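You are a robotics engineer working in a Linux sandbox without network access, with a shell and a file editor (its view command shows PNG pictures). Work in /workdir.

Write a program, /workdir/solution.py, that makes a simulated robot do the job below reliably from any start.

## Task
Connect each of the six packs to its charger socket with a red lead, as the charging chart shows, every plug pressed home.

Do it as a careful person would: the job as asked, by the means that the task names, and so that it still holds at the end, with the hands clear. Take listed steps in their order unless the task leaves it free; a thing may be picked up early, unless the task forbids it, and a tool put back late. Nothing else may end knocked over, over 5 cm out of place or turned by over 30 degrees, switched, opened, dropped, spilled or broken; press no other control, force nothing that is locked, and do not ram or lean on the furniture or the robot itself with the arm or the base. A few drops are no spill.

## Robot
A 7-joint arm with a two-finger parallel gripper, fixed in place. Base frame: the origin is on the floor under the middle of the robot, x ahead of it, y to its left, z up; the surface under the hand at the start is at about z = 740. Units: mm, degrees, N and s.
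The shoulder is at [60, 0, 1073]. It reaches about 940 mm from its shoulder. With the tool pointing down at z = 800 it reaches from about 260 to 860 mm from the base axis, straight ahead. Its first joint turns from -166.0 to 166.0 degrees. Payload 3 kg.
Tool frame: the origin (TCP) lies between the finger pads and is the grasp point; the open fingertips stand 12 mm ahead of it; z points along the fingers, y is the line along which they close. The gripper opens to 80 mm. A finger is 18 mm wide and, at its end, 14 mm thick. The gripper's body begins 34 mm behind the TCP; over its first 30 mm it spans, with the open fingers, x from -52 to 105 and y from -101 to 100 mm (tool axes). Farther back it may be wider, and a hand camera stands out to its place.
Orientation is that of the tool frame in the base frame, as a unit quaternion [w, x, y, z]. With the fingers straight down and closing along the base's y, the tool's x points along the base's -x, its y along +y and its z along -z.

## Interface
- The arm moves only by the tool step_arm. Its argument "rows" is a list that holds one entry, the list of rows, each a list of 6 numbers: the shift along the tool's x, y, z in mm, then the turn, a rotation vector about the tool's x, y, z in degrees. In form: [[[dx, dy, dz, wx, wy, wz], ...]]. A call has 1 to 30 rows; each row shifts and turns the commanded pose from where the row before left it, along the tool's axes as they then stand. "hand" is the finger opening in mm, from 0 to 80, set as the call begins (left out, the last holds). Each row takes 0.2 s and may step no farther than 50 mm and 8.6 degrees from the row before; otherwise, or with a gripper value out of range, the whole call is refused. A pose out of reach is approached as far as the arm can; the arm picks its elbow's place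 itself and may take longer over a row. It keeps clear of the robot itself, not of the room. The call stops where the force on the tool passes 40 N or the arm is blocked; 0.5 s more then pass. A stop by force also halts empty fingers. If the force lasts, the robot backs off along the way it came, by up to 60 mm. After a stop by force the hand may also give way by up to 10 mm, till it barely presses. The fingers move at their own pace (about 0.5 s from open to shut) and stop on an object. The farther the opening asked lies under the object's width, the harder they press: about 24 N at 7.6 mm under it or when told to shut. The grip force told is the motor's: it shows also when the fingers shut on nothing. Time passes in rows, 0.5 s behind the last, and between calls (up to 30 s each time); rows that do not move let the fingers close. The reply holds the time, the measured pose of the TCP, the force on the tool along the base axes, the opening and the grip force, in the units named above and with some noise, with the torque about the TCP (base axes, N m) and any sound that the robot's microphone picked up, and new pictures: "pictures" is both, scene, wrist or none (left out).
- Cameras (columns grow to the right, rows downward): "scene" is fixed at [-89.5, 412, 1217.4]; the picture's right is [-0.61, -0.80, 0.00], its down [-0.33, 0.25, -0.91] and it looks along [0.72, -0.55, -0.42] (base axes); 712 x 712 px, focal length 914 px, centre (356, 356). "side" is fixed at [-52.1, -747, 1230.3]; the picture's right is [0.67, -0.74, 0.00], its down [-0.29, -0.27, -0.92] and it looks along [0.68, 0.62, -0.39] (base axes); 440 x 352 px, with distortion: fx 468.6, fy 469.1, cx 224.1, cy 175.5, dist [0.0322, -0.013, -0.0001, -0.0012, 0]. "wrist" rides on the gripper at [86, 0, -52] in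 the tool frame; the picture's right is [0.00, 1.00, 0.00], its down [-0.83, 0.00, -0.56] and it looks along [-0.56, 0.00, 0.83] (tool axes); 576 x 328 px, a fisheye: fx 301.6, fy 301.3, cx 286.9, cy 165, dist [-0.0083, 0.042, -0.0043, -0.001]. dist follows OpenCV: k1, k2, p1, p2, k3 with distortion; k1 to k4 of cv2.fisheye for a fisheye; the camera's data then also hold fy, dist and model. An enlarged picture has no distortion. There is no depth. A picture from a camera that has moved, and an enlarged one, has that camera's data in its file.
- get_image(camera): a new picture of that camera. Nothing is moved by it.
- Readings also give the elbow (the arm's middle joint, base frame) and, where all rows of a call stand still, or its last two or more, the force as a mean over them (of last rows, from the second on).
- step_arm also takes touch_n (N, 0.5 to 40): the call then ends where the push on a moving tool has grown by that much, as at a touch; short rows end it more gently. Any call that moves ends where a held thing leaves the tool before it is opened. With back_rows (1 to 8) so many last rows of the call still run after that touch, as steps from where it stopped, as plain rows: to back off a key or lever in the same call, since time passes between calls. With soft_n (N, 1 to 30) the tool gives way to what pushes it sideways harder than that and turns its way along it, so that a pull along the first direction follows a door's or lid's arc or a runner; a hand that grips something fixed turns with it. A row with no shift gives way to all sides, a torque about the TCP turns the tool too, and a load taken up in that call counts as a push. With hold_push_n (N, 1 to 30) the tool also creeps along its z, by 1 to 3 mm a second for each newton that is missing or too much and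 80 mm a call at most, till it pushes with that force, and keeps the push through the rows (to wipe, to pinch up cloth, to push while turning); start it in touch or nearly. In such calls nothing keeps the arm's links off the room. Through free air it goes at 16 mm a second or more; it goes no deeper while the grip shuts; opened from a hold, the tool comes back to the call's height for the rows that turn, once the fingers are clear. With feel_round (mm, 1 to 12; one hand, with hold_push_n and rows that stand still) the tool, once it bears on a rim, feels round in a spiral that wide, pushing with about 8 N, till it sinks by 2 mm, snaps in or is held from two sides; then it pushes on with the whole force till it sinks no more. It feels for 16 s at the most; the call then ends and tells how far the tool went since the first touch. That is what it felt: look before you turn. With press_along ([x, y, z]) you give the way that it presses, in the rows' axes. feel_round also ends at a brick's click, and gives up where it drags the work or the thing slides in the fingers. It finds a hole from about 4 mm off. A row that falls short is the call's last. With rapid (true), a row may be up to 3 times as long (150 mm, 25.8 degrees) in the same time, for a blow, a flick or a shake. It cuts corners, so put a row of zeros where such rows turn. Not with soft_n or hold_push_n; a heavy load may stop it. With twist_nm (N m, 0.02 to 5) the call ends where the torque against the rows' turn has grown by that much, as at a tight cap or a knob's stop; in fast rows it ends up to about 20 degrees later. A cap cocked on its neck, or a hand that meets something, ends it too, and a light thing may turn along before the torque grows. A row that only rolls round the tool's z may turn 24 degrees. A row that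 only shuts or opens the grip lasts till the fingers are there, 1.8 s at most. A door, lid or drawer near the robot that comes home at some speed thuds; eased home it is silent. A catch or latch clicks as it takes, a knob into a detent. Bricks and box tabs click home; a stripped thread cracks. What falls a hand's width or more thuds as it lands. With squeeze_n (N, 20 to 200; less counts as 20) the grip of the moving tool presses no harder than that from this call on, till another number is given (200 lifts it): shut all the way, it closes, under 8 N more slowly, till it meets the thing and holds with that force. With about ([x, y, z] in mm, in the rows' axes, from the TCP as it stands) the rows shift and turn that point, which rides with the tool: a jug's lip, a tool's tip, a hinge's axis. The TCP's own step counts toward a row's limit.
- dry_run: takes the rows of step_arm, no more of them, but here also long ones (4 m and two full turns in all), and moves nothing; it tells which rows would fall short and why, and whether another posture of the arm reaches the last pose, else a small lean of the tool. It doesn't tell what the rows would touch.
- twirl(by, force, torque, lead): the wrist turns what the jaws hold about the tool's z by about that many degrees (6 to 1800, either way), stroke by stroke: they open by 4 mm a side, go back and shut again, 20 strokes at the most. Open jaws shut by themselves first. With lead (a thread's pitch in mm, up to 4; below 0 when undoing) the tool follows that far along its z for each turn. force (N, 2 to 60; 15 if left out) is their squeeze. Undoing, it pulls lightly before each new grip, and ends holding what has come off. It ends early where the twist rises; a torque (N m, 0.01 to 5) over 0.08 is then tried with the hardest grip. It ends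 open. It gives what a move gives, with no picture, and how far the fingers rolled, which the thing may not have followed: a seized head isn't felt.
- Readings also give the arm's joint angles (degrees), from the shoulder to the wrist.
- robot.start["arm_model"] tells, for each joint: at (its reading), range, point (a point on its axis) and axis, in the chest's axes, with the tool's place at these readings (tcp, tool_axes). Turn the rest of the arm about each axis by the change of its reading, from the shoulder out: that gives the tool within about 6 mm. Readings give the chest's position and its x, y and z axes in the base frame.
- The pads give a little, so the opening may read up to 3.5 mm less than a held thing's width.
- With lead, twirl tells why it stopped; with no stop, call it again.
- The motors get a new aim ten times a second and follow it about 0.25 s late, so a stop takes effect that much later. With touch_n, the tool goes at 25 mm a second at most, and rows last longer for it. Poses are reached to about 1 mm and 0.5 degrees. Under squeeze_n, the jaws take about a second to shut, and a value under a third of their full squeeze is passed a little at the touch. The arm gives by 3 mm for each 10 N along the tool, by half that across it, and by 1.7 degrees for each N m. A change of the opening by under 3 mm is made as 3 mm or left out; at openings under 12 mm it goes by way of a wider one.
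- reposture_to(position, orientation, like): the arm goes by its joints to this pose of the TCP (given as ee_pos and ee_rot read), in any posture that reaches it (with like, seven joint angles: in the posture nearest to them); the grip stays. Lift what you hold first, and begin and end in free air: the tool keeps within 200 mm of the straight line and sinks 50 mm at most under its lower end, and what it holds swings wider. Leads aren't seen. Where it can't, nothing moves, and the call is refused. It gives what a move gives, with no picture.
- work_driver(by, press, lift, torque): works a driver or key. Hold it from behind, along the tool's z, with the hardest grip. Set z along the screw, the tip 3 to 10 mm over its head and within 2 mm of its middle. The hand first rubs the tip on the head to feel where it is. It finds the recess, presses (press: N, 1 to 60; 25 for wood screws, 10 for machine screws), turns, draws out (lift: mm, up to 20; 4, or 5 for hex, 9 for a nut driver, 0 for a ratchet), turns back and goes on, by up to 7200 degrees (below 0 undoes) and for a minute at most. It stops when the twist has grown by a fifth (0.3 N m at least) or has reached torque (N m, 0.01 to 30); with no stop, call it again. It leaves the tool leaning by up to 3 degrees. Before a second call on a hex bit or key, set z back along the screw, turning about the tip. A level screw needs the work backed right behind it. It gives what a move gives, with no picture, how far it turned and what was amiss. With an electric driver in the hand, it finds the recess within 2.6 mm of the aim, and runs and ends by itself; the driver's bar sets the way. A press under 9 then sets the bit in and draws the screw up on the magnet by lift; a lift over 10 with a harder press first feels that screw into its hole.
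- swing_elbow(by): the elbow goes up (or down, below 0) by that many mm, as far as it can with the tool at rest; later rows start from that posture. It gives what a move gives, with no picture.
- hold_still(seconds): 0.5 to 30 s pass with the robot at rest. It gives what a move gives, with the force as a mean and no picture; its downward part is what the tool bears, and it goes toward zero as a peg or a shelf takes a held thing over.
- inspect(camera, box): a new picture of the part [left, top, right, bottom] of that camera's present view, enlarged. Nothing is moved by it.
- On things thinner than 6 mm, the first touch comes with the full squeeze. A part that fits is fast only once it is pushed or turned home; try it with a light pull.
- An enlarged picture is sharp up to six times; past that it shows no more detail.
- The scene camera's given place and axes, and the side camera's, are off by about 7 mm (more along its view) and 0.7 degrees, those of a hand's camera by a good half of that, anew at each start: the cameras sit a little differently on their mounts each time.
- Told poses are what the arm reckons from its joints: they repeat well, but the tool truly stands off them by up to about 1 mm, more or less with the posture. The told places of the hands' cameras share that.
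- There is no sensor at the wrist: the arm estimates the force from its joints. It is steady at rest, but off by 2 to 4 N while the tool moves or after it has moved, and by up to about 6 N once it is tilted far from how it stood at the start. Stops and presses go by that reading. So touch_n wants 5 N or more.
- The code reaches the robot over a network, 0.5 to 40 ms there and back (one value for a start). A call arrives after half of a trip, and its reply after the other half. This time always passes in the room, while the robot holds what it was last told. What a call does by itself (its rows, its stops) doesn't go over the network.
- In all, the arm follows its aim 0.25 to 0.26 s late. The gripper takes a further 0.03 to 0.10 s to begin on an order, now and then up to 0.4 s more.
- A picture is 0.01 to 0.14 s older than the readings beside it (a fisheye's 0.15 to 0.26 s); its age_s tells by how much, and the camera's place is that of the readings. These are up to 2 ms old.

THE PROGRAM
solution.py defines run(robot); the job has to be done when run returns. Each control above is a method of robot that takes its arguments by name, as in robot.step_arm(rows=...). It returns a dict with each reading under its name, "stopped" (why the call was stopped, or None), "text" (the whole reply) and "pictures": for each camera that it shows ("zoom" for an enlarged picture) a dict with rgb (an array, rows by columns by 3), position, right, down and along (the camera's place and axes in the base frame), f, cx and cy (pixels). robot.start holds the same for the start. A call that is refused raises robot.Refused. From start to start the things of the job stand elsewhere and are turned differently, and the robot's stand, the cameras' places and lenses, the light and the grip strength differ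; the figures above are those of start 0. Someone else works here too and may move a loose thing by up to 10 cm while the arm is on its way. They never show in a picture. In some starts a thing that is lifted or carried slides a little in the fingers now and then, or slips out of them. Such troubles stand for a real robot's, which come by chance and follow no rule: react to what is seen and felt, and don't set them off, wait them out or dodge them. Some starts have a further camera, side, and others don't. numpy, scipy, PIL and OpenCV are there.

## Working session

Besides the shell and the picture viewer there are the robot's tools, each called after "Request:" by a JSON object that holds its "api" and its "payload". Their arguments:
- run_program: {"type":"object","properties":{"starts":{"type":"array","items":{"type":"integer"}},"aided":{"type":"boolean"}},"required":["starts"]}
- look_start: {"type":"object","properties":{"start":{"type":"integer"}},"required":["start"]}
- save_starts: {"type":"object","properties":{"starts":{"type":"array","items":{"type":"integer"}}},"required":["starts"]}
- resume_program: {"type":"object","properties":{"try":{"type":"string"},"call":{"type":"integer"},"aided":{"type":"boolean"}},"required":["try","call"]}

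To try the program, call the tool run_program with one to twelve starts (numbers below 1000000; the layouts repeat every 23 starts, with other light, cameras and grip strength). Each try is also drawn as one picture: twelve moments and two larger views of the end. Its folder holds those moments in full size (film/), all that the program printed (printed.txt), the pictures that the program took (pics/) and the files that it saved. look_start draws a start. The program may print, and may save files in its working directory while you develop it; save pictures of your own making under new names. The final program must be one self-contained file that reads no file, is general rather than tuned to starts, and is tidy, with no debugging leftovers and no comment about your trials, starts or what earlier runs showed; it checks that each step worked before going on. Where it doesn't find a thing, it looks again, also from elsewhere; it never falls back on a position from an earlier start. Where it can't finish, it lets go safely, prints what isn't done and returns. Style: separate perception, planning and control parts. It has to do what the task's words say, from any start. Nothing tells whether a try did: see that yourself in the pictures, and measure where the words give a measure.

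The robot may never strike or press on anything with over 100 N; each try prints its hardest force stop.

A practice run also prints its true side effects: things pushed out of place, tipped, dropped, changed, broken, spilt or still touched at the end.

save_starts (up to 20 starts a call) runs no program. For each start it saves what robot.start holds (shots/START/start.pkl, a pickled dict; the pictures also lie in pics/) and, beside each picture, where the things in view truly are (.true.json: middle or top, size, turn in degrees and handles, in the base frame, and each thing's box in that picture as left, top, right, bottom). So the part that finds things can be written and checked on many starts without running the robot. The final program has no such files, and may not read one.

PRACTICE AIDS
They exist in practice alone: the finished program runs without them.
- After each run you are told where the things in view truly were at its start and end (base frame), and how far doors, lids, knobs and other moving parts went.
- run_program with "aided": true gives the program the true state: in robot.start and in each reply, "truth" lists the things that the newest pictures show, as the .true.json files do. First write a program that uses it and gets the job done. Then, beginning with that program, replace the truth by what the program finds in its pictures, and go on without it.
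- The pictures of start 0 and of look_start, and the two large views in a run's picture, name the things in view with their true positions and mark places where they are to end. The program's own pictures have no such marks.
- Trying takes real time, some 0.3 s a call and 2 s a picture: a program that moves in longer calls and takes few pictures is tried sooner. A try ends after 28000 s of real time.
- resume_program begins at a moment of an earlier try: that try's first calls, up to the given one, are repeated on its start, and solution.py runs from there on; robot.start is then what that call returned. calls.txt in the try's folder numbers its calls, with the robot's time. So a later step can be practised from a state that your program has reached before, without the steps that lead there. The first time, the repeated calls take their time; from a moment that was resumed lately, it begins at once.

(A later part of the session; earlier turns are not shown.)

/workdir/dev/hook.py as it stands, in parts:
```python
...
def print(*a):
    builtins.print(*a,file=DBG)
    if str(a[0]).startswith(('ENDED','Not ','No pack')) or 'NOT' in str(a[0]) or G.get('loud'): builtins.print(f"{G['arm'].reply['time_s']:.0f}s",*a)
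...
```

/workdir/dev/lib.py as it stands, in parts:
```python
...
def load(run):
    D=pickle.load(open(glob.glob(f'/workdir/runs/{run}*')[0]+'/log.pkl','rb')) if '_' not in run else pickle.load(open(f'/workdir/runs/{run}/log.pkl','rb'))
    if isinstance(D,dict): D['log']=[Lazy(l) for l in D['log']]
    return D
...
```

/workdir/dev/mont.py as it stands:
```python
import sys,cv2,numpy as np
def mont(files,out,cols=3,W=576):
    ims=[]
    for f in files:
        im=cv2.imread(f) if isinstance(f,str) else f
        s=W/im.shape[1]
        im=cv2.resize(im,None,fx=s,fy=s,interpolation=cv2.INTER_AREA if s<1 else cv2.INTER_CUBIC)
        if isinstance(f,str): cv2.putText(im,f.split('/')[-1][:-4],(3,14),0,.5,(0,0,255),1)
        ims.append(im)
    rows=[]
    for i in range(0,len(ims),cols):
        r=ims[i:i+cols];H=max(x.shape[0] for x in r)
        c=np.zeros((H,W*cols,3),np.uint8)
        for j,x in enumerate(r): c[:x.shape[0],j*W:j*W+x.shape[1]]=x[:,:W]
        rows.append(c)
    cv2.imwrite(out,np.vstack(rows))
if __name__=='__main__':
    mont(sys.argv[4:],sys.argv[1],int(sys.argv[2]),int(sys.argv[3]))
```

```bash
cd /workdir && cat src/j_job.py; cat dev/hook.py; cat dev/log.sh; cat dev/lib.py; cat dev/show2.py; cat dev/e.py; cat dev/build.sh
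```

```text
# ---------------------------------------------------------------------------
# The job
# ---------------------------------------------------------------------------

def move_lead(arm, site, view, grasp, heading=270):
    """Lay out a loose lead, by about this grasp.  A plug is first measured closely."""
    if grasp.plug is not None:
        rough, grasp = grasp.plug, best_grasp(site, carrying_grasps(measure_plug(arm, site, grasp.plug)), view)
        if grasp is None:
            return site.missed.append(middle_of(rough))
    pick(arm, site, grasp)
    return lay_out(arm, site, *laying(grasp, heading))


def fetch_lead(arm, site, side):
    """Bring a loose lead, best from this side of the station, to the free part of the table or a step nearer to it."""
    for x, y in ((50, 260), (50, -260), (-110, 320), (-110, -320), (170, 200), (170, -200), (60, 400), (60, -400)):
        view = look_at(arm, site, vec(x, y * side, 0), 370, 328)
        grasp = best_hold(site, view, loose_plugs(view), lambda place: True)
        if grasp is not None:
            return move_lead(arm, site, view, grasp)
        sweep = best_rake(site, view)
        if sweep is not None:
            return rake(arm, site, *sweep)
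    site.start_afresh()
    raise Trouble("no loose lead is found")


def take_loose_lead(arm, site, side):
    """Grip a lead, best one for this side, by a plug that points the way the hand will face at the pack.

    Returns the grasp and that heading."""
    for swerve, tilt in ((0, 30), (0, 30), (25, 20), (-25, 20), (0, 10), (0, 30)):
        rest(arm)
        view = look_at(arm, site, vec(-110, 0, 0), 370, 440, 180 + swerve, tilt)
        plugs = loose_plugs(view)
        ends = laid_ends(site, view, plugs, side)
        for plug, heading in ends[:1 if site.laid < 3 else 3]:
            grasp = first_grasp(site, measure_plug(arm, site, plug)) if lies_ready(site, plug, heading) else None
            if grasp is not None:
                pick(arm, site, grasp)
                return grasp, heading
        plug, heading = ends[0] if ends else (None, 270)
        grasp = None if plug is None or site.misled(plug) else best_grasp(site, carrying_grasps(plug), view)
        grasp = grasp or best_hold(site, view, plugs, in_front)
        if grasp is None:
            fetch_lead(arm, site, side)
        else:
            move_lead(arm, site, view, grasp, heading)
    raise Trouble("no lead could be laid out")


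def begin_lead(arm, site, chart):
    """Plug a loose lead into one of the free packs."""
    packs = set(range(6)) - site.plugged
    grasp, heading = take_loose_lead(arm, site, side_of(next_pack(chart, packs)))
    plug_into_pack(arm, site, arm.tool.relative(grasp.plug), next_pack(chart, packs, trailing_side(heading)), heading)


def finish_lead(arm, site, pack, socket, attempt):
    """Plug a lead's free end into the charger or, where it can't be gripped for that, draw it to the front."""
    rest(arm)
    cables, path = trace_lead(arm, site, pack)
    grasp = second_grasp(site, cables, path, measure_end(arm, site, path))
    if grasp is None:
        return draw_forward(arm, site, cables, path, (45, 45, -15, -45)[attempt % 4])
    pick(arm, site, grasp)
    held = arm.tool.relative(grasp.plug)
    if grasp.pose[0] > PACK_FRONT:
        place = front_place(site.anchor, 135 if grasp.pose[3] < 180 else 225, CABLE_LENGTH)
        carry_round(arm, site.anchor, place)
    else:
        place = turned_along(site.anchor, grasp.pose, free_spot(site, grasp.pose, 180))
    return plug_into_charger(arm, site, held, place, socket)


def advance(arm, site, chart, attempts):
    """Finish the lead that is half done, or begin the next.  A lead that can't be finished is taken out again."""
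    half_done = [pack for pack, socket in enumerate(chart) if (pack in site.plugged) != (socket in site.plugged)]
    site.anchor = None
    if not half_done:
        return begin_lead(arm, site, chart)
    pack = half_done[0]
    attempts[pack] += 1
    if pack in site.plugged and attempts[pack] % 9:
        site.anchor = site.sockets[pack]
        return finish_lead(arm, site, pack, chart[pack], attempts[pack])
    unplug(arm, site, pack if pack in site.plugged else chart[pack])
    return lay_out(arm, site, 270, -110)


def secure_plugs(arm, site, presses):
    """Look at the plugs, and press home one that is not.  Returns whether nothing is left to be done."""
    arm.sounds.clear()
    site.unseated = check_plugs(arm, site)
    for socket, seat in site.unseated.items():
        if seat is not None and presses[socket] < 3:
            presses[socket] += 1
            reseat(arm, site, socket, seat)
            return False
    return len(site.plugged) == 12


def connect_all(arm, site, chart):
    """Join the packs to their sockets.  The plugs are checked at the end, and when one is heard to pop out."""
    attempts, presses = Counter(), Counter()
    for _ in range(MOST_STEPS):
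        try:
            if len(site.plugged) < 12 and "pop" not in arm.sounds:
                advance(arm, site, chart, attempts)
            elif secure_plugs(arm, site, presses):
                return
        except Trouble as trouble:
            print(f"Not yet: {trouble}.")
            free_the_hand(arm, site)
    with suppress(Trouble):
        site.unseated = check_plugs(arm, site)


def report(site, chart):
    for pack, socket in enumerate(chart):
        if not {pack, socket} <= site.plugged:
            state = "NOT connected"
        elif {pack, socket} & set(site.unseated):
            state = "connected, but a plug is NOT seen to be home"
        else:
            state = "connected"
        print(f"Pack {pack + 1} from the left, charger socket {socket - 5}: {state}.")


def run(robot):
    arm = Arm(robot)
    try:
        site = find_site(arm)
        chart = read_chart(arm, site)
    except Trouble as trouble:
        print(f"No pack is connected: {trouble}.")
        return
    connect_all(arm, site, chart)
    rest(arm)
    report(site, chart)

# ---- dev hooks
import pickle, time, sys, traceback
LOG=[];G={};JOINTS=[]
import builtins
DBG=open('dbg.txt','w',buffering=1)
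def show(*a): builtins.print(*a);builtins.print(*a,file=DBG)
def print(*a):
    builtins.print(*a,file=DBG)
    if str(a[0]).startswith(('ENDED','Not ','No pack')) or 'NOT' in str(a[0]) or G.get('loud'): builtins.print(f"{G['arm'].reply['time_s']:.0f}s",*a)
SCENES=True
np.set_printoptions(precision=1,suppress=True,linewidth=200)
_look=Arm.look
def look(self,size,at=(288,164)):
    v=_look(self,size,at)
    f=sys._getframe(1);tag=f.f_code.co_name
    k=1
    while tag in('look_at','view_of','<listcomp>'): k+=1;tag=sys._getframe(k).f_code.co_name
    LOG.append(dict(tag=tag,t=self.reply['time_s'],jpg=cv2.imencode('.png',np.clip(v.rgb,0,255).astype(np.uint8))[1],tool=(v.tool.origin,v.tool.axes),told=(v.told.origin,v.told.axes),f=v.focal,c=v.centre,mount=v.mount.copy(),frame=(self.frame.origin,self.frame.axes),gains=self.gains,opening=self.opening,plugged=sorted(G['site'].plugged) if 'site' in G else []))
    G['arm']=self
    return v
Arm.look=look
def save(**extra):
    if 'site' in G: extra.update(sockets=G['site'].sockets)
    pickle.dump(dict(log=LOG,joints=JOINTS,**extra),open('log.pkl','wb'))
def descr(p): 
    a=p.axes; return f"{along_plug(p,19)} h{heading_of(a[:,0]):.0f} p{np.degrees(np.arcsin(-a[2,0])):.0f} r{np.degrees(np.arctan2(a[2,1],a[2,2])):.0f}"
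def say(*a): print(f"{G['arm'].reply['time_s']:.0f}s",*a)
def aided(arm): return arm.robot.start.get('truth') is not None
def truths(arm):
    if not aided(arm): return []
    return [(arm.frame.inward(t['centre']),t.get('yaw'),t.get('tilt')) for t in arm.robot.get_image(camera='scene').get('truth') or [] if 'plug' in t['name']]
def near(arm,c):
    return ' '.join(f"err{c-p} tilt{t}" for p,y,t in truths(arm) if np.linalg.norm(p-c)<20)
def seats(arm):
    T=truths(arm);out=''
    for k in sorted(G['site'].plugged):
        c=along_plug(G['site'].plug_in(k),19)
        for p,y,t in T:
            if np.linalg.norm(p-c)<20: out+=f" {'pc'[k//6]}{k%6+1}:{(p-c)[2]:.1f}/{t}"
    return out
def scene(arm,tag='scene'):
    if not SCENES: return
    if 'cam' not in G: G['cam']=arm.robot.get_image(camera='scene')['pictures']['scene']
    c=G['cam']
    P=arm.frame.outward(vec(0,np.clip(arm.tool.origin[1],-150,150)*0.5,60))-c['position']
    u=np.array([P@c['right'],P@c['down']])/(P@c['along'])*c['f']+[c['cx'],c['cy']]
    u=np.clip(u,200,510).astype(int).tolist()
    pic=arm.robot.inspect(camera='scene',box=[u[0]-200,u[1]-200,u[0]+200,u[1]+200])['pictures']['zoom']
    LOG.append(dict(tag=tag,t=arm.reply['time_s'],jpg=cv2.imencode('.png',pic['rgb'])[1]))
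def wrap(name,after=None,before=None):
    f=globals()[name]
    def g(*a,**k):
        if before: before(*a,**k)
        try: r=f(*a,**k)
        except Trouble as t:
            if not getattr(t,'seen',0): t.seen=1;say('TROUBLE in',name,t,G['arm'].pose,G['arm'].opening,G['arm'].reply['joint angles'] if 'short' in str(t) else '');scene(G['arm'],'trouble')
            raise
        if after: after(r,*a,**k)
        return r
    globals()[name]=g
def _site(r,arm):
    G['site']=r;print('CAL=',(arm.mount.round(3).tolist(),arm.frame.origin.round(2).tolist(),round(heading_of(arm.frame.axes[:,0]),3),arm.gains.astype(float).round(4).tolist()),r.sockets[6:].mean(0))
wrap('measure_site',_site)
wrap('measure_plug',lambda r,arm,*a:say('plug',descr(r),near(arm,along_plug(r,19))))
def _held(r,arm,reach):
    tr=''
    if not across_width(r) or G.get('tr'): tr=' '.join(f"TRUE{arm.tool.inward(p)-along_plug(r,19)}t{t}" for p,y,t in truths(arm) if np.linalg.norm(p-arm.tool.origin)<30)
    say(' held',r.origin,tr,f"felt{reach-reach_of(r):.1f}",f"{dip_of(r):.0f}",'W' if across_width(r) else 'T')
wrap('see_held',lambda r,arm,reach:say(' held UNCLEAR -1 ?') if r is None else _held(r,arm,reach))
wrap('pick',lambda r,arm,s,g:say('pick',g.pose,'w',arm.opening,f"dz{arm.tool.origin[2]-g.pose[2]:.1f}",arm.reply['gripper_force']))
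_pd=push_down
def push_down(arm,force,unl):
    z=_pd(arm,force,unl)
    if 'aim' in G: G['pk'].append(f"{force}:{z-G['aim'][2]:.1f}")
    if force==17 and z>G['aim'][2]-3: G['pk'].append(f"tool{arm.tool.origin-G['aim'][:3]} F{arm.force} M{vec(*arm.reply['moment'])@arm.frame.axes} "+' '.join(f"TRUE{p-G['sock']}t{t}" for p,y,t in truths(arm) if np.linalg.norm(p-arm.tool.origin)<30));scene(arm,'stuck')
    return z
def _pre(arm,aim,w): G['aim']=aim;G['pk']=[]
wrap('press_in',lambda r,arm,aim,w:print('   peck',r,*G['pk']),_pre)
wrap('press_home',None,lambda arm,held,s,h:G.update(sock=s))
wrap('check_plugs',lambda r,arm,site:say('CHECK',r,len(site.plugged),seats(arm)))
wrap('reseat',lambda r,arm,site,k,s:(say('RESEAT',k,s,arm.sounds,seats(arm)),scene(arm,'reseat')))
wrap('swivel_pose',lambda r,arm,site,p:abs(r-next(swivel_poses(site,p))).sum()>1 and say('SWIVEL moved',r,p))
_send=Arm._send
def send(self,rows,end,**o):
    n=len(self.sounds);r=_send(self,rows,end,**o);G['arm']=self;JOINTS.append((self.reply['time_s'],sys._getframe(3).f_code.co_name,self.pose,self.reply['joint angles'],self.force,self.opening))
    if r and not ('touch_n' in o and 'force on the tool c' in str(r)): say('STOP',sys._getframe(2).f_code.co_name,sys._getframe(3).f_code.co_name,str(r)[:70],self.pose,self.force,self.opening)
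    if set(self.sounds[n:])-{'snap'}: say('HEARD',self.sounds[n:],sys._getframe(2).f_code.co_name,sys._getframe(3).f_code.co_name,self.pose)
    return r
Arm._send=send
wrap('plug_into_pack',lambda r,arm,site,h,k,hd:(say(f'PACK {k+1}',seats(arm)),scene(arm,'pack')))
wrap('plug_into_charger',lambda r,arm,site,h,pl,c:(say(f'CHARGER {c-5}',seats(arm)),scene(arm,'charger')))
wrap('unplug',lambda r,arm,*a:(say('UNPLUGGED',arm.sounds,seats(arm)),scene(arm,'unplug')))
for n in ('lay_out','stand_up','take_loose_lead','fetch_lead','measure_held','finish_lead','begin_lead'): wrap(n)
wrap('rake',lambda r,arm,site,p,e:(say('RAKED',p),scene(arm,'rake')))
def _traced(r,arm,site,pack):
    c,p=r;e=plug_at_end(p);G['path']=p;LOG[-1]['path']=p
    say('trace',len(c.views),len(p),descr(e),near(arm,along_plug(e,19)))
wrap('trace_lead',_traced)
wrap('measure_end',lambda r,arm,s,p:say('END none') if r is None else print('   end off',f"{cdist(along_plug(r,np.arange(BOOT_END-12,BOOT_END+12)),p[-1:]).min():.1f} {r.axes[:,0]@plug_at_end(p).axes[:,0]:.2f}"))
wrap('second_grasp',lambda r,site,c,p,plug:r is not None and c.crowding(r.taken(),p)>0 and print('   crowded',c.crowding(r.taken(),p)))
wrap('draw_forward',lambda r,arm,*a:(say('DRAWN',arm.pose),scene(arm,'drawn')))
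_unwind=Arm.unwind
def unwind(self):
    j=self.reply['joint angles'];_unwind(self)
    if abs(self.reply['joint angles'][2])>35: say('UNWIND failed',j,self.reply['joint angles'],self.pose)
Arm.unwind=unwind
MOST_STEPS=26
_run=run
def run(robot):
    try:
        _run(robot)
    except Trouble as t: print('ENDED',t)
    finally:
        G['loud']=0
        if 'site' in G: show('END',len(G['site'].plugged),G['site'].unseated,seats(G['arm']));G['truth']=truths(G['arm'])
        save(truth=G.get('truth'))
def resume(robot,cal,plugged=()):
    mount,origin,heading,gains=cal
    arm=Arm(robot);arm.mount=vec(*mount);arm.work_in(level_frame(*origin,heading));arm.gains=np.array(gains,np.float32)
    site=Site(arm.frame,nominal_sockets());site.plugged=set(plugged);G['resumed']=1;G.update(arm=arm,site=site);return arm,site
#!/bin/bash
# log.sh run [from_s [to_s]] : compact dbg log
grep -v -e "end off" -e pressed -e CAL -e '^Not yet' -e '^Pack ' /workdir/runs/$1/dbg.txt | awk -v a=${2:-0} -v b=${3:-99999} '{if ($1 ~ /^[0-9]+s$/) t=$1+0} t>=a && t<=b' | sed -e 's/  */ /g' -e 's/ err\[[^]]*\]//' -e 's/ tilt[0-9]*//' -e 's/\([0-9]\)\.[0-9]*\([] ]\)/\1\2/g' -e 's/\[ /[/g' -e 's/ \]/]/g' -e "s/ \['snap'\]//" -e 's/ [pc][1-6]:[-0-9.]*\/[0-3]\b//g' -e 's/ dz.*//' -e 's/TROUBLE in /!/' -e 's/\(!\S* .\{22\}\).*/\1/' -e 's/STOP \(.\{48\}\)[^[]*/STOP \1/' | cut -c1-150 | awk '/ held/{printf "%s", " d" $(NF-1) ($NF=="T"?"T":""); next} /peck/{printf "%s", ($2=="True"?" pk":" px"); next} /PACK|CHARGER| pick|!/{printf "%s", " | " $0; next} {printf "\n%s", $0}'; echo
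import glob,pickle,sys,json
exec(''.join(open(f).read() for f in sorted(glob.glob('/workdir/src/*.py'))))
np.set_printoptions(precision=2,suppress=True,linewidth=170)
sys.path.insert(0,'/workdir/dev')
from mont import mont
def mkview(l): return View(l['rgb'].astype(np.float32),Frame(*l['tool']),Frame(*l['told']),l['f'],l['c'],l['mount'])
class Lazy(dict):
    def __missing__(self,k):
        if k=='rgb': return cv2.imdecode(self['jpg'],1)
        raise KeyError(k)
def load(run):
    D=pickle.load(open(glob.glob(f'/workdir/runs/{run}*')[0]+'/log.pkl','rb')) if '_' not in run else pickle.load(open(f'/workdir/runs/{run}/log.pkl','rb'))
    if isinstance(D,dict): D['log']=[Lazy(l) for l in D['log']]
    return D
def bgr(v): return np.ascontiguousarray(np.clip(v.rgb if hasattr(v,'rgb') else v,0,255).astype(np.uint8)[...,::-1])
def oldviews(run,tag=None,mount=np.zeros(6)):
    out=[]
    for l in load(run):
        if l['cam']!='wrist' or l['box'] is None or (tag is not None and l['tag']!=tag): continue
        p=l['pic'];T=Frame(l['p'],l['R']);A=Rotation.from_matrix(np.array([p[k] for k in('right','down','along')]).T).as_matrix()
        out.append(View(p['rgb'].astype(np.float32),T,T.relative(Frame(p['position'],A)),p['f'],vec(p['cx'],p['cy']),mount))
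    return out
SURVEY={k:(f'013_start{k}' if k==1 else f'014_start{k}' if k<12 else f'015_start{k}') for k in range(23)}
def ortho(v,x0,x1,y0,y1,z=4,res=1.0):
    xs=np.arange(x1,x0,-res);ys=np.arange(y1,y0,-res)
    P=np.stack(np.broadcast_arrays(xs[:,None],ys[None,:],z*1.0),-1)
    return v.colours(P)
def draw(im,v,plug,c=(0,255,0)):
    for part in PLUG_CORNERS:
        h=cv2.convexHull((v.project(plug.outward(part))*16).astype(np.int32)); cv2.polylines(im,[h],True,c,1,cv2.LINE_AA,4)
def descr(p): 
    a=p.axes; return f"{along_plug(p,19)} h{heading_of(a[:,0]):.1f} pitch{np.degrees(np.arcsin(-a[2,0])):.1f} roll{np.degrees(np.arctan2(a[2,1],a[2,2])):.1f}"
def site_of(l):
    s=Site(Frame(*l['frame']),nominal_sockets());s.plugged=set(l['plugged']);return s
def blacked(l):
    v=mkview(l);black_out(v,site_of(l).yellow_parts());return v
"""show2.py cols W run:tags:idx,idx ... : montage over several runs"""
exec(open('/workdir/dev/lib.py').read())
import os
if os.path.exists('/workdir/v/a.png'): os.remove('/workdir/v/a.png')
ims=[]
for spec in sys.argv[3:]:
    run,tags,*idx=spec.split(':')
    L=[l for l in load(run)['log'] if l['tag'] in tags.split(',') or tags=='all']
    if idx and idx[0].startswith('t'): L=[min(L,key=lambda l:abs(l['t']-float(t))) for t in idx[0][1:].split(',')]
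    elif idx: L=[L[int(k)] for k in idx[0].split(',')]
    for l in L:
        im=bgr(l['rgb']);cv2.putText(im,f"{run.split('start')[-1]} {l['tag']} {l['t']:.0f}",(3,28),0,1,(255,0,0),2);ims.append(im)
mont(ims,'/workdir/v/a.png',int(sys.argv[1]),int(sys.argv[2]))
import re
def sub(f,a,b):
    s=open(f).read(); assert s.count(a)==1,(f,a,s.count(a)); open(f,'w').write(s.replace(a,b))
def cut(f,name):
    s=open(f).read(); m=re.search(r'^def '+name+r'\(.*?(?=^def |^class |^@|^# ---|\Z)',s,re.S|re.M); assert m,name
    open(f,'w').write(s[:m.start()]+s[m.end():])
def put(f,name,text):
    s=open(f).read(); m=re.search(r'^def '+name+r'\(.*?(?=^def |^class |^@|^# ---|\Z)',s,re.S|re.M); assert m,name
    open(f,'w').write(s[:m.start()]+text.strip('\n')+('\n\n\n' if m.end()<len(s) else '\n')+s[m.end():])
#!/bin/bash
# build.sh test.py  -> dev build; build.sh -> final
cd /workdir
if [ -z "$1" ]; then cat src/*.py > solution.py; else cat src/*.py dev/hook.py "$@" > solution.py; fi
python3 -m py_compile solution.py
```

```bash
cd /workdir && dev/log.sh 056_start111; echo ------; dev/log.sh 056_start84
```

```text
42s plug [-61 191 5] h-158 p-1 r-1 | 51s pick [-53 194 14 202 13 0] w 16
81s plug [-136 -119 5] h-92 p-0 r3 | 89s pick [-136 -109 15 267 46 0] w 16 d42 d43 d91 d91 pk | 139s PACK 3
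157s trace 4 45 [-75 142 20] h128 p37 r0
164s plug [-75 140 16] h136 p48 r166 | 172s pick [-75 137 30 149 7 -12] w 16 d51 d85 d85 d86 pk | 222s CHARGER 5
242s plug [215 145 5] h-10 p0 r175 | 251s pick [207 147 12 349 0 0] w 16
284s plug [-136 -120 5] h-91 p-1 r-179
289s UNWIND failed [-50.1, -11.3, 20.8, 158.2, -80.0, 36.4, -48] [-75.2, -15.2, 45.6, 158.7, -75.7, 30.2, -50] [-134 -111 192 268 46 -0] | 294s pick [-135 -110 15 268 46 0] w 16 d41 d43 d92 d92 pk | 343s PACK 1
361s trace 4 43 [45 274 25] h82 p40 r0
368s plug [50 276 18] h80 p46 r42 | 375s pick [46 274 31 112 4 -12] w 9 d54T d86T d89T pk
434s HEARD ['pop'] let_go plug_into_charger [105 26 175 360 -0 -0] | 434s CHARGER 3
462s CHECK {} 3
479s trace 4 44 [-51 67 19] h153 p17 r0
486s plug [-51 66 14] h154 p27 r-86 | 496s pick [1 73 57 274 0 0] w 3
510s DRAWN [-104 150 175 166 -0 0]
524s trace 4 44 [-79 95 11] h129 p-5 r0
535s plug [-80 99 9] h124 p4 r-94 | 543s !pick the fingers came down 
562s trace 4 44 [-81 82 10] h126 p-5 r0
570s plug [-83 85 10] h128 p-0 r-60 | 577s pick [-63 58 12 104 0 0] w 3
594s DRAWN [-138 150 175 169 0 -0]
608s trace 4 45 [-125 130 19] h117 p-20 r0
616s plug [-127 131 9] h120 p1 r-61 | 624s pick [-112 105 12 135 0 0] w 3
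640s DRAWN [-142 150 175 170 0 0]
654s trace 4 44 [-109 49 12] h172 p26 r0
660s plug [-109 48 13] h175 p26 r-35
 crowded 0.009523809523809525 | 669s pick [-103 43 24 205 18 -22] w 16 d51 d52
689s STOP go stand_up it fell short [-114 42 51 204 9 -0] [-0 -2 -1] 16.0 | 689s !stand_up the arm was stopped on
696s STOP free_the_hand connect_all it fell short [-114 42[-0 -2 -2] 32.0
696s STOP rest finish_lead it fell short [-115 42 129 204 [-1 -0 -1] 32.0
697s STOP rest finish_lead it fell short [-116 42 130 203 [0 -2 -0] 32.0
718s trace 4 44 [-110 42 16] h178 p22 r0
724s plug [-111 41 13] h-179 p31 r-23 | 732s pick [-105 40 26 186 24 -12] w 16 d43 d62 d84 d85 pk | 784s CHARGER 3
805s plug [69 302 5] h178 p-1 r-1 | 815s pick [78 302 14 177 13 0] w 16
829s STOP set_down lay_out stopped in row 7: the force on [-132 -110 14 270 13 0] [-0 -1 0] 16.0
850s plug [-132 -120 5] h-90 p-1 r-1 | 858s pick [-132 -110 15 269 46 0] w 16 d44 d43 d100 d96 d95 pk | 914s PACK 2
930s trace 4 44 [-31 196 19] h107 p39 r0
938s plug [-31 195 15] h114 p44 r-172 | 945s pick [-30 193 29 110 11 0] w 16 d42 d42 d89 d89 pk | 1000s CHARGER 1
1020s plug [8 -236 4] h177 p-1 r-1 | 1027s pick [17 -237 14 176 13 0] w 16
1061s plug [-143 89 5] h92 p-0 r-175 | 1070s pick [-143 79 15 92 46 0] w 16 d41 d92 d92 pk | 1112s PACK 4
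1130s trace 4 44 [-64 -149 21] h-120 p37 r0
1137s plug [-65 -147 17] h-129 p50 r14 | 1145s pick [-64 -145 31 223 6 0] w 16 d43 d44 d95 d95 px d96 pk | 1212s CHARGER 2 p2:2.2/14 c3:0.3/7
1230s plug [191 -210 5] h-25 p-0 r179 | 1238s pick [183 -207 14 335 12 0] w 16
1273s plug [-135 -120 5] h-90 p-1 r178 | 1281s pick [-135 -111 14 269 12 0] w 16
1315s plug [-134 116 5] h90 p0 r-175 | 1322s pick [-134 107 15 89 46 0] w 16 d42 d87 d87 pk | 1364s PACK 6 p2:2.2/14 c3:0.3/7
1382s trace 4 44 [71 -270 20] h-70 p47 r0
1390s plug [71 -272 18] h-74 p47 r-50 | 1400s pick [68 -270 32 260 6 12] w 9 d79T d46T d91T d88T pk | 1464s CHARGER 4 p2:2.2/14 c3:0.3/7
1482s plug [-3 -316 6] h178 p-2 r-15  | 1490s pick [5 -317 14 178 14 0] w 16
1523s plug [-141 89 5] h92 p-1 r-174  | 1532s pick [-140 80 15 91 46 0] w 16 d41 d91 d91 pk | 1572s PACK 5 p2:2.2/14 c3:0.3/7
1591s trace 4 45 [-64 -197 14] h-117 p50 r0 
1598s plug [-66 -195 17] h-129 p50 r14  | 1606s pick [-66 -194 31 223 5 0] w 16 d53 d85 d88 d88 pk | 1653s CHARGER 6 p2:2.2/14 c3:0.3/7
1674s CHECK {1: array([7.5, 0 , 1])} 12 p2:2.2/14 c3:0.3/7 | 1681s !pick the fingers came down 
1706s CHECK {1: array([7.5, 0 , 2])} 12 p2:2.2/15 c3:0.3/7 | 1714s HEARD ['pop'] pick g [13 74 68 270 0 1] | 1714s !pick the fingers came down 
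1740s CHECK {} 11 c3:1.3/7 | 1750s pick [97 125 71 270 0 0] w 16
1752s HEARD ['pop'] go unplug [97 125 91 270 -0 -0]
1754s UNPLUGGED ['pop'] c3:1.3/6
1777s HEARD ['thud', 'thud'] go travel [45 115 218 95 5 0]
1790s CHECK {7: array([-5.5, 0.5, 1]), 8: array([-3.5, 4 , 1])} 10 c2:1.3/11 c3:1.3/10 | 1800s STOP pick g stopped in row 4: the force on the tool p[94 75 77 270 -0 0] [-1 -1 3] 18.6 | 1802s pick [91 75 72 270 0 0] w 18
1813s RESEAT 7 [-5 0 1] ['thud', 'thud'] c3:1.3/12
1828s plug [-40 70 14] h21 p25 r-63 | 1835s pick [-47 67 21 362 0 0] w 9
1867s plug [-186 2 13] h-64 p22 r-66
1873s plug [-148 -113 10] h-95 p26 r30 | 1882s !pick the fingers did not sh
1904s plug [-188 -0 12] h-57 p15 r-63
1910s plug [-154 -111 13] h-96 p25 r-69 | 1919s pick [-152 -103 20 233 0 0] w 9
1950s plug [-180 -4 14] h-50 p23 r-51
1955s plug [-138 -118 15] h-94 p26 r-75 | 1966s pick [-138 -111 27 266 30 0] w 9 d42T d48T d118T d116T d109T d103T d101T d101T pk | 2042s PACK 2 p1:0.2/7 c3:1.3/12
2067s CHECK {8: array([-4 , 4.5, 1])} 11 p1:0.2/7 c3:1.3/12
END 11 {8: array([-4 , 4.5, 1])} p1:0.2/7 c3:1.3/12
------
 | 46s pick [-32 -197 12 45 0 0] w 3
68s HEARD ['thud'] go travel [-88 -0 280 180 30 0] | 68s !measure_plug a place that has to be
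84s plug [-13 48 39] h11 p-19 r151 | 91s pick [-30 46 37 370 19 -22] w 17
126s plug [-134 130 6] h97 p0 r-179 | 135s pick [-133 121 14 97 11 0] w 15
170s plug [-135 -118 6] h-89 p3 r-178 | 178s pick [-135 -109 16 270 44 0] w 15 d42 d92 d91 pk | 220s PACK 3
236s trace 4 44 [69 61 19] h71 p84 r0
244s plug [67 57 20] h-126 p84 r54 | 256s !pick the fingers did not sh
276s trace 4 45 [120 33 63] h9 p51 r0
282s plug [114 32 66] h6 p58 r-179 | 291s pick [114 32 81 365 0 0] w 15 d42 d33 d31 d27 | 330s !stand_up the plug would not sta
355s trace 4 44 [-28 -88 25] h-67 p37 r0
361s plug [-30 -83 19] h-67 p56 r-98 | 370s pick [-39 -62 48 279 0 0] w 3
388s DRAWN [-97 122 175 134 0 -0]
402s trace 4 43 [-70 -51 18] h-85 p9 r0
408s plug [-72 -51 11] h-93 p18 r-31 | 417s !pick the fingers did not sh
437s trace 4 43 [-75 -48 17] h-88 p14 r0
443s plug [-77 -50 12] h-98 p18 r-31 | 453s pick [-73 -5 27 232 0 0] w 3
467s DRAWN [-90 -65 175 225 -0 0]
467s HEARD ['thud'] rest finish_lead [-90 -65 175 225 -0 0]
482s trace 4 44 [-112 -13 14] h-126 p27 r0
488s plug [-115 -11 13] h-135 p22 r-53 | 496s !pick the fingers did not sh
514s trace 4 44 [-95 -33 11] h-109 p32 r0
521s plug [-97 -33 13] h-117 p23 r-47
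 crowded 0.0020408163265306124 | 532s !pick the fingers did not sh
551s trace 4 43 [-95 -43 8] h-111 p13 r0
558s plug [-98 -42 9] h-122 p6 r-28 | 565s pick [-85 -16 17 241 0 0] w 3
581s HEARD ['thud'] let_go set_down [-97 -72 175 225 0 -0]
581s DRAWN [-97 -72 175 225 0 -0] | 589s pick [-0 25 53 270 0 0] w 16
590s HEARD ['pop'] go unplug [0 25 73 270 -0 -0]
594s UNPLUGGED ['thud', 'snap', 'thud', 'thud', 'pop'] 
629s CHECK {} 0 
646s plug [-71 237 5] h-171 p-1 r1 | 654s pick [-62 238 14 188 13 0] w 15
684s plug [-134 -119 5] h-92 p-1 r0 | 692s pick [-133 -109 15 268 46 0] w 15 d41 d91 d91 pk | 731s PACK 3
748s trace 4 45 [-65 147 18] h124 p41 r0
756s plug [-64 145 17] h129 p48 r161 | 764s pick [-65 142 30 142 6 -12] w 15 d55 d86 d86 pk | 808s CHARGER 5 | 828s !pick the fingers came down 
846s plug [-35 177 5] h179 p-1 r1 | 854s pick [-36 177 12 179 0 0] w 15
885s plug [-137 100 6] h95 p-1 r-180 | 893s pick [-137 91 14 94 13 0] w 16
928s plug [-133 -117 5] h-91 p-1 r-179 | 936s pick [-133 -107 15 268 46 0] w 16 d41 d87 d87 pk | 977s PACK 1
993s trace 4 45 [48 275 21] h81 p43 r0
1000s plug [49 276 18] h81 p47 r37 | 1016s pick [53 273 31 401 1 12] w 15 d45 d73 d79 d87 d86 pk | 1082s CHARGER 3
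1106s plug [67 173 13] h-21 p29 r156 | 1116s !pick the fingers did not sh
1142s plug [118 107 62] h6 p-12 r-122 | 1166s pick [59 176 14 267 20 0] w 4 | 1194s !measure_plug a place that has to be | 1218s pick [-120 59 12 115 0 0] w 3
1251s plug [-88 -45 9] h25 p-3 r35 | 1270s pick [-158 -21 12 154 0 0] w 3
1298s plug [-75 -59 9] h16 p-2 r37 | 1317s pick [-149 2 12 98 0 0] w 3
1345s plug [-67 -68 9] h8 p1 r37
1356s UNWIND failed [-122.8, 44.6, 95.3, 147.3, -30.7, 53.1, -182] [58.5, -52.4, -85.9, 146.3, -38.4, 57.4, -176] [-73 -74 190 362 0 22] | 1361s pick [-74 -74 21 362 0 22] w 15 | 1382s !take_loose_lead no lead could be laid 
1401s plug [-142 -97 11] h147 p22 r167 | 1410s !pick the fingers did not sh
1429s plug [-137 -108 10] h137 p7 r-154
1434s plug [-137 -108 10] h137 p8 r-154 | 1442s pick [-130 -112 19 137 4 12] w 16
1470s plug [-129 114 13] h48 p24 r-149
1475s plug [-129 114 13] h47 p24 r-149 | 1490s pick [-134 107 20 389 0 12] w 15
1528s plug [-140 118 7] h86 p-2 r-169 | 1536s pick [-140 108 16 86 46 0] w 15 d50 d80 d89 d89 pk | 1583s PACK 4
1598s trace 4 43 [-36 -43 26] h167 p13 r0
1604s plug [-35 -43 15] h164 p28 r44 | 1613s pick [35 -68 53 225 0 0] w 3
1625s DRAWN [-70 -95 175 225 0 0]
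1640s trace 4 43 [11 -55 49] h76 p-17 r0
1647s plug [15 -55 42] h64 p-2 r-46 | 1659s pick [-14 -109 63 237 0 0] w 4
1672s DRAWN [-93 0 175 165 -0 0]
1687s trace 4 43 [-39 -54 12] h-24 p35 r0
1697s plug [-38 -56 14] h-31 p27 r-42
 crowded 0.008571428571428572 | 1705s STOP go pick it fell short [-43 -55 53 308 19 21] [0  | 1705s !pick the arm was stopped on
1728s trace 4 43 [-35 -63 12] h-46 p8 r0
1738s plug [-36 -68 10] h-59 p9 r-28 | 1746s !pick the fingers came down 
1773s CHECK {} 5
END 5 {}
```

```bash
cd /workdir && python3 dev/show2.py 4 400 056_start111:pack,charger,trouble,drawn:t343,434,510,543,784,1000,1112,1212,1653,1681,1714,1882; python3 - <<'E'
exec(open('/workdir/dev/lib.py').read())
D=load('056_start111')
for j in D['joints']:
    if 405<j[0]<436 or 1165<j[0]<1214: print(f"{j[0]:.1f}",j[1],j[2].round(0),j[4].round(0),j[5])
E
```

```text
406.7 plug_into_charger [-34.  82. 170. 267.   4.   0.] [-1. -1.  0.] 9.3
412.2 plug_into_charger [ 82.  50. 152. 360.  -4.  -0.] [-2. -0. -1.] 9.3
413.1 g [ 82.  50. 152. 360.  -4.  -0.] [-3. -1. -1.] 9.3
415.2 press_home [107.  26.  96. 360.  -1.  -0.] [-2. -1. -2.] 9.3
416.0 press_in [107.  26. 104. 360.  -1.  -0.] [-0. -1. -2.] 9.3
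417.5 press_in [107.  26.  87. 360.  -1.  -0.] [-2. -2. -1.] 9.3
418.9 g [107.  26.  81. 360.  -1.  -0.] [-3. -1.  3.] 9.3
424.6 g [106.  26.  76. 360.  -1.  -0.] [ 2. -4.  8.] 9.3
425.5 push_down [106.  26.  73. 360.  -1.  -0.] [ 0. -2. 13.] 9.3
426.2 push_down [106.  26.  72. 360.  -1.  -0.] [ 0. -2. 15.] 9.3
426.9 push_down [106.  26.  70. 360.  -1.  -0.] [-1. -4. 12.] 9.3
427.8 push_down [106.  26.  67. 360.  -1.  -0.] [-3. -4. 17.] 9.3
428.5 push_down [106.  26.  66. 360.  -1.  -0.] [-2. -5. 19.] 9.3
429.7 g [106.  26.  74. 360.  -1.  -0.] [ 2. -4.  4.] 9.3
431.4 plug_into_charger [106.  26.  74. 360.  -1.  -0.] [-2. -2.  0.] 25.3
432.7 let_go [106.  26. 104. 360.  -1.  -0.] [-2. -1. -4.] 25.0
434.0 plug_into_charger [106.  26. 175. 360.  -1.  -0.] [-2. -1. -2.] 25.3
434.8 check_plugs [106.  26. 175. 360.  -1.  -0.] [-1. -1. -1.] 25.3
1165.6 g [-110. -128.   60.  205.   15.   -0.] [ 2. -2. -2.] 16.0
1172.5 plug_into_charger [-15.  27. 170. 107.   7.  -0.] [-2. -1. -2.] 16.0
1175.4 plug_into_charger [ 62.  83. 137.  90.   5.  -0.] [-0. -4. -1.] 16.0
1176.3 g [ 62.  83. 137.  90.   5.  -0.] [-0. -4. -1.] 16.0
1178.3 press_home [98. 84. 99. 90.  5. -0.] [-5. -3.  0.] 16.0
1179.0 press_in [ 98.  84. 104.  90.   5.  -0.] [-4. -4. -1.] 16.0
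1180.5 press_in [98. 84. 87. 90.  5. -0.] [-4. -4.  5.] 16.0
1181.8 g [98. 84. 81. 90.  5. -0.] [-5. -2. 14.] 16.0
1187.5 g [97. 84. 76. 90.  5. -0.] [ 3.  1. 20.] 16.0
1189.1 g [98. 84. 94. 90.  5. -0.] [-4. -2. -2.] 16.0
1190.8 press_home [ 62.  83. 137.  90.   5.  -0.] [-1. -1. -1.] 16.0
1191.7 g [ 62.  83. 137.  90.   5.  -0.] [-1. -1. -2.] 16.0
1193.6 press_home [97. 83. 99. 90.  6. -0.] [-3. -2. -0.] 16.0
1194.3 press_in [ 97.  83. 103.  90.   6.  -0.] [-2. -1. -1.] 16.0
1195.8 press_in [97. 83. 86. 90.  6. -0.] [-1. -0.  1.] 16.0
1197.1 g [97. 83. 80. 90.  6. -0.] [-4. -2.  6.] 16.0
1202.8 g [96. 83. 75. 90.  6. -0.] [ 3. -1.  9.] 16.0
1203.8 push_down [96. 83. 72. 90.  6. -0.] [ 0. -1. 17.] 16.0
1204.5 push_down [96. 83. 70. 90.  6. -0.] [-1. -1. 18.] 16.0
1205.2 push_down [96. 83. 69. 90.  6. -0.] [ 1. -1. 14.] 16.0
1206.1 push_down [96. 83. 67. 90.  6. -0.] [ 0. -0. 19.] 16.0
1206.8 push_down [96. 83. 66. 90.  6. -0.] [-1.  0. 21.] 16.0
1207.9 g [96. 83. 75. 90.  6. -0.] [ 7. -2.  1.] 16.0
1209.6 plug_into_charger [96. 83. 75. 90.  6. -0.] [-4. -0.  0.] 31.7
1211.0 let_go [ 96.  83. 105.  90.   6.  -0.] [-1. -2. -1.] 32.0
1212.3 plug_into_charger [ 96.  83. 175.  90.   6.  -0.] [-2. -2. -2.] 32.0
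1213.0 take_loose_lead [ 96.  83. 175.  90.   6.  -0.] [-2. -2. -2.] 32.0
```

View /workdir/v/a.png

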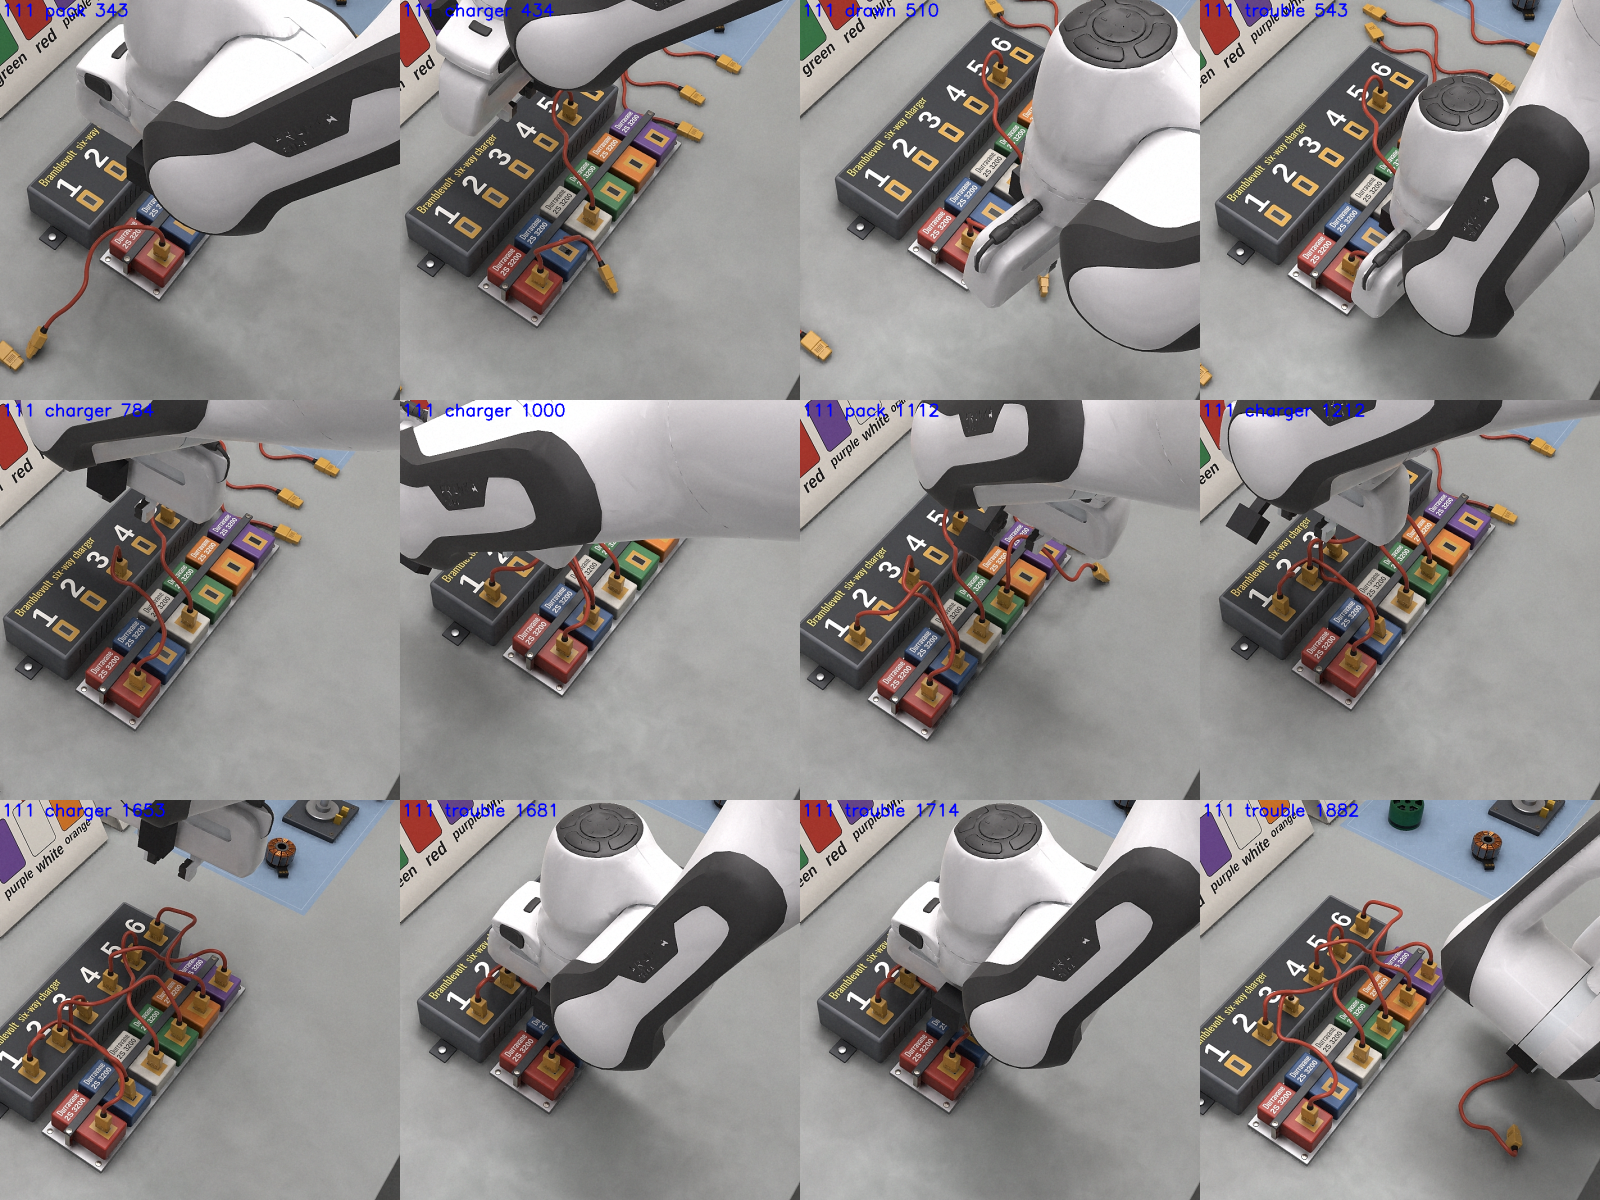

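```bash
cd /workdir && python3 - <<'E'
exec(open('/workdir/dev/lib.py').read())
D=load('056_start84')
print([(l['tag'],round(l['t'])) for l in D['log'] if l['t']<260])
for j in D['joints']:
    if 36<j[0]<70 or 450<j[0]<470: print(f"{j[0]:.1f}",j[1],j[2].round(0),j[4].round(0),j[5])
E
python3 dev/show2.py 4 400 056_start84:all:t30,36,66,68,100,113,160,220,388,467,581,594
```

```text
[('find_site', 2), ('measure_site', 5), ('measure_site', 8), ('measure_site', 10), ('measure_site', 17), ('measure_site', 19), ('measure_site', 21), ('read_chart', 26), ('read_chart', 29), ('take_loose_lead', 34), ('take_loose_lead', 68), ('trouble', 68), ('take_loose_lead', 74), ('measure_plug', 80), ('measure_plug', 84), ('take_loose_lead', 119), ('measure_plug', 123), ('measure_plug', 126), ('take_loose_lead', 162), ('measure_plug', 166), ('measure_plug', 170), ('see_held', 182), ('see_held', 191), ('see_held', 198), ('pack', 220), ('trace_lead', 226), ('trace_lead', 230), ('trace_lead', 233), ('trace_lead', 236), ('measure_plug', 240), ('measure_plug', 244), ('trouble', 256)]
40.3 travel [ -32. -198.  190.   45.    0.    0.] [-1.  0.  1.] 16.7
41.4 pick [ -32. -198.   72.   45.    0.    0.] [0. 1. 2.] 16.7
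42.8 pick [ -32. -198.   26.   45.    0.    0.] [-2. -0.  1.] 16.7
44.1 g [ -32. -198.   12.   45.    0.    0.] [-2. -1.  2.] 16.7
45.6 g [ -32. -198.   12.   45.    0.    0.] [-1.  1.  3.] 3.5
52.1 lay_out [-135.  -34.  270.  153.    0.   -0.] [-1. -0.  1.] 3.5
53.6 lay_out [-135.   29.  270.  153.    0.   -0.] [-1. -0. -0.] 3.5
56.9 set_down [-135.  -26.   42.  153.    0.   -0.] [-1.  0.  3.] 3.5
59.0 lay_out [-135.  -26.   13.  153.    0.   -0.] [-0.  1.  1.] 3.5
60.3 set_down [-135.  -26.   13.  153.    0.   -0.] [0. 1. 0.] 19.4
61.6 let_go [-135.  -26.   43.  153.    0.   -0.] [-2. -1.  1.] 19.4
63.5 set_down [-135.  -26.  175.  153.    0.   -0.] [-1. -1. -1.] 19.4
64.2 take_loose_lead [-135.  -26.  175.  153.    0.   -0.] [-1. -0.  0.] 19.4
66.2 take_loose_lead [-85. -13. 310. 180.  25.   0.] [-1. -1. -2.] 19.4
67.5 travel [-89.  -0. 281. 180.  30.   0.] [-2. -2. -1.] 79.9
451.2 g [-73.  -5.  28. 232.   0.   0.] [-1.  1.  1.] 21.9
452.7 g [-73.  -5.  28. 232.   0.   0.] [-1.  1.  1.] 3.8
459.1 carry_round [-90. -65.  93. 225.  -0.   0.] [-0.  1.  1.] 3.8
460.2 set_down [-90. -65.  42. 225.  -0.   0.] [ 0. -1.  2.] 3.8
462.1 draw_forward [-90. -65.  16. 225.  -0.   0.] [-1.  2.  2.] 3.8
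463.4 set_down [-90. -65.  16. 225.  -0.   0.] [-2.  0. -0.] 20.0
464.7 let_go [-90. -65.  46. 225.  -0.   0.] [-1.  1.  1.] 20.0
466.6 set_down [-90. -65. 175. 225.  -0.   0.] [-1.  1. -1.] 20.0
467.4 finish_lead [-90. -65. 175. 225.  -0.   0.] [-1.  1. -0.] 20.0
469.7 finish_lead [-85. -33. 310. 180.  25.   0.] [-1. -1. -2.] 20.0
```

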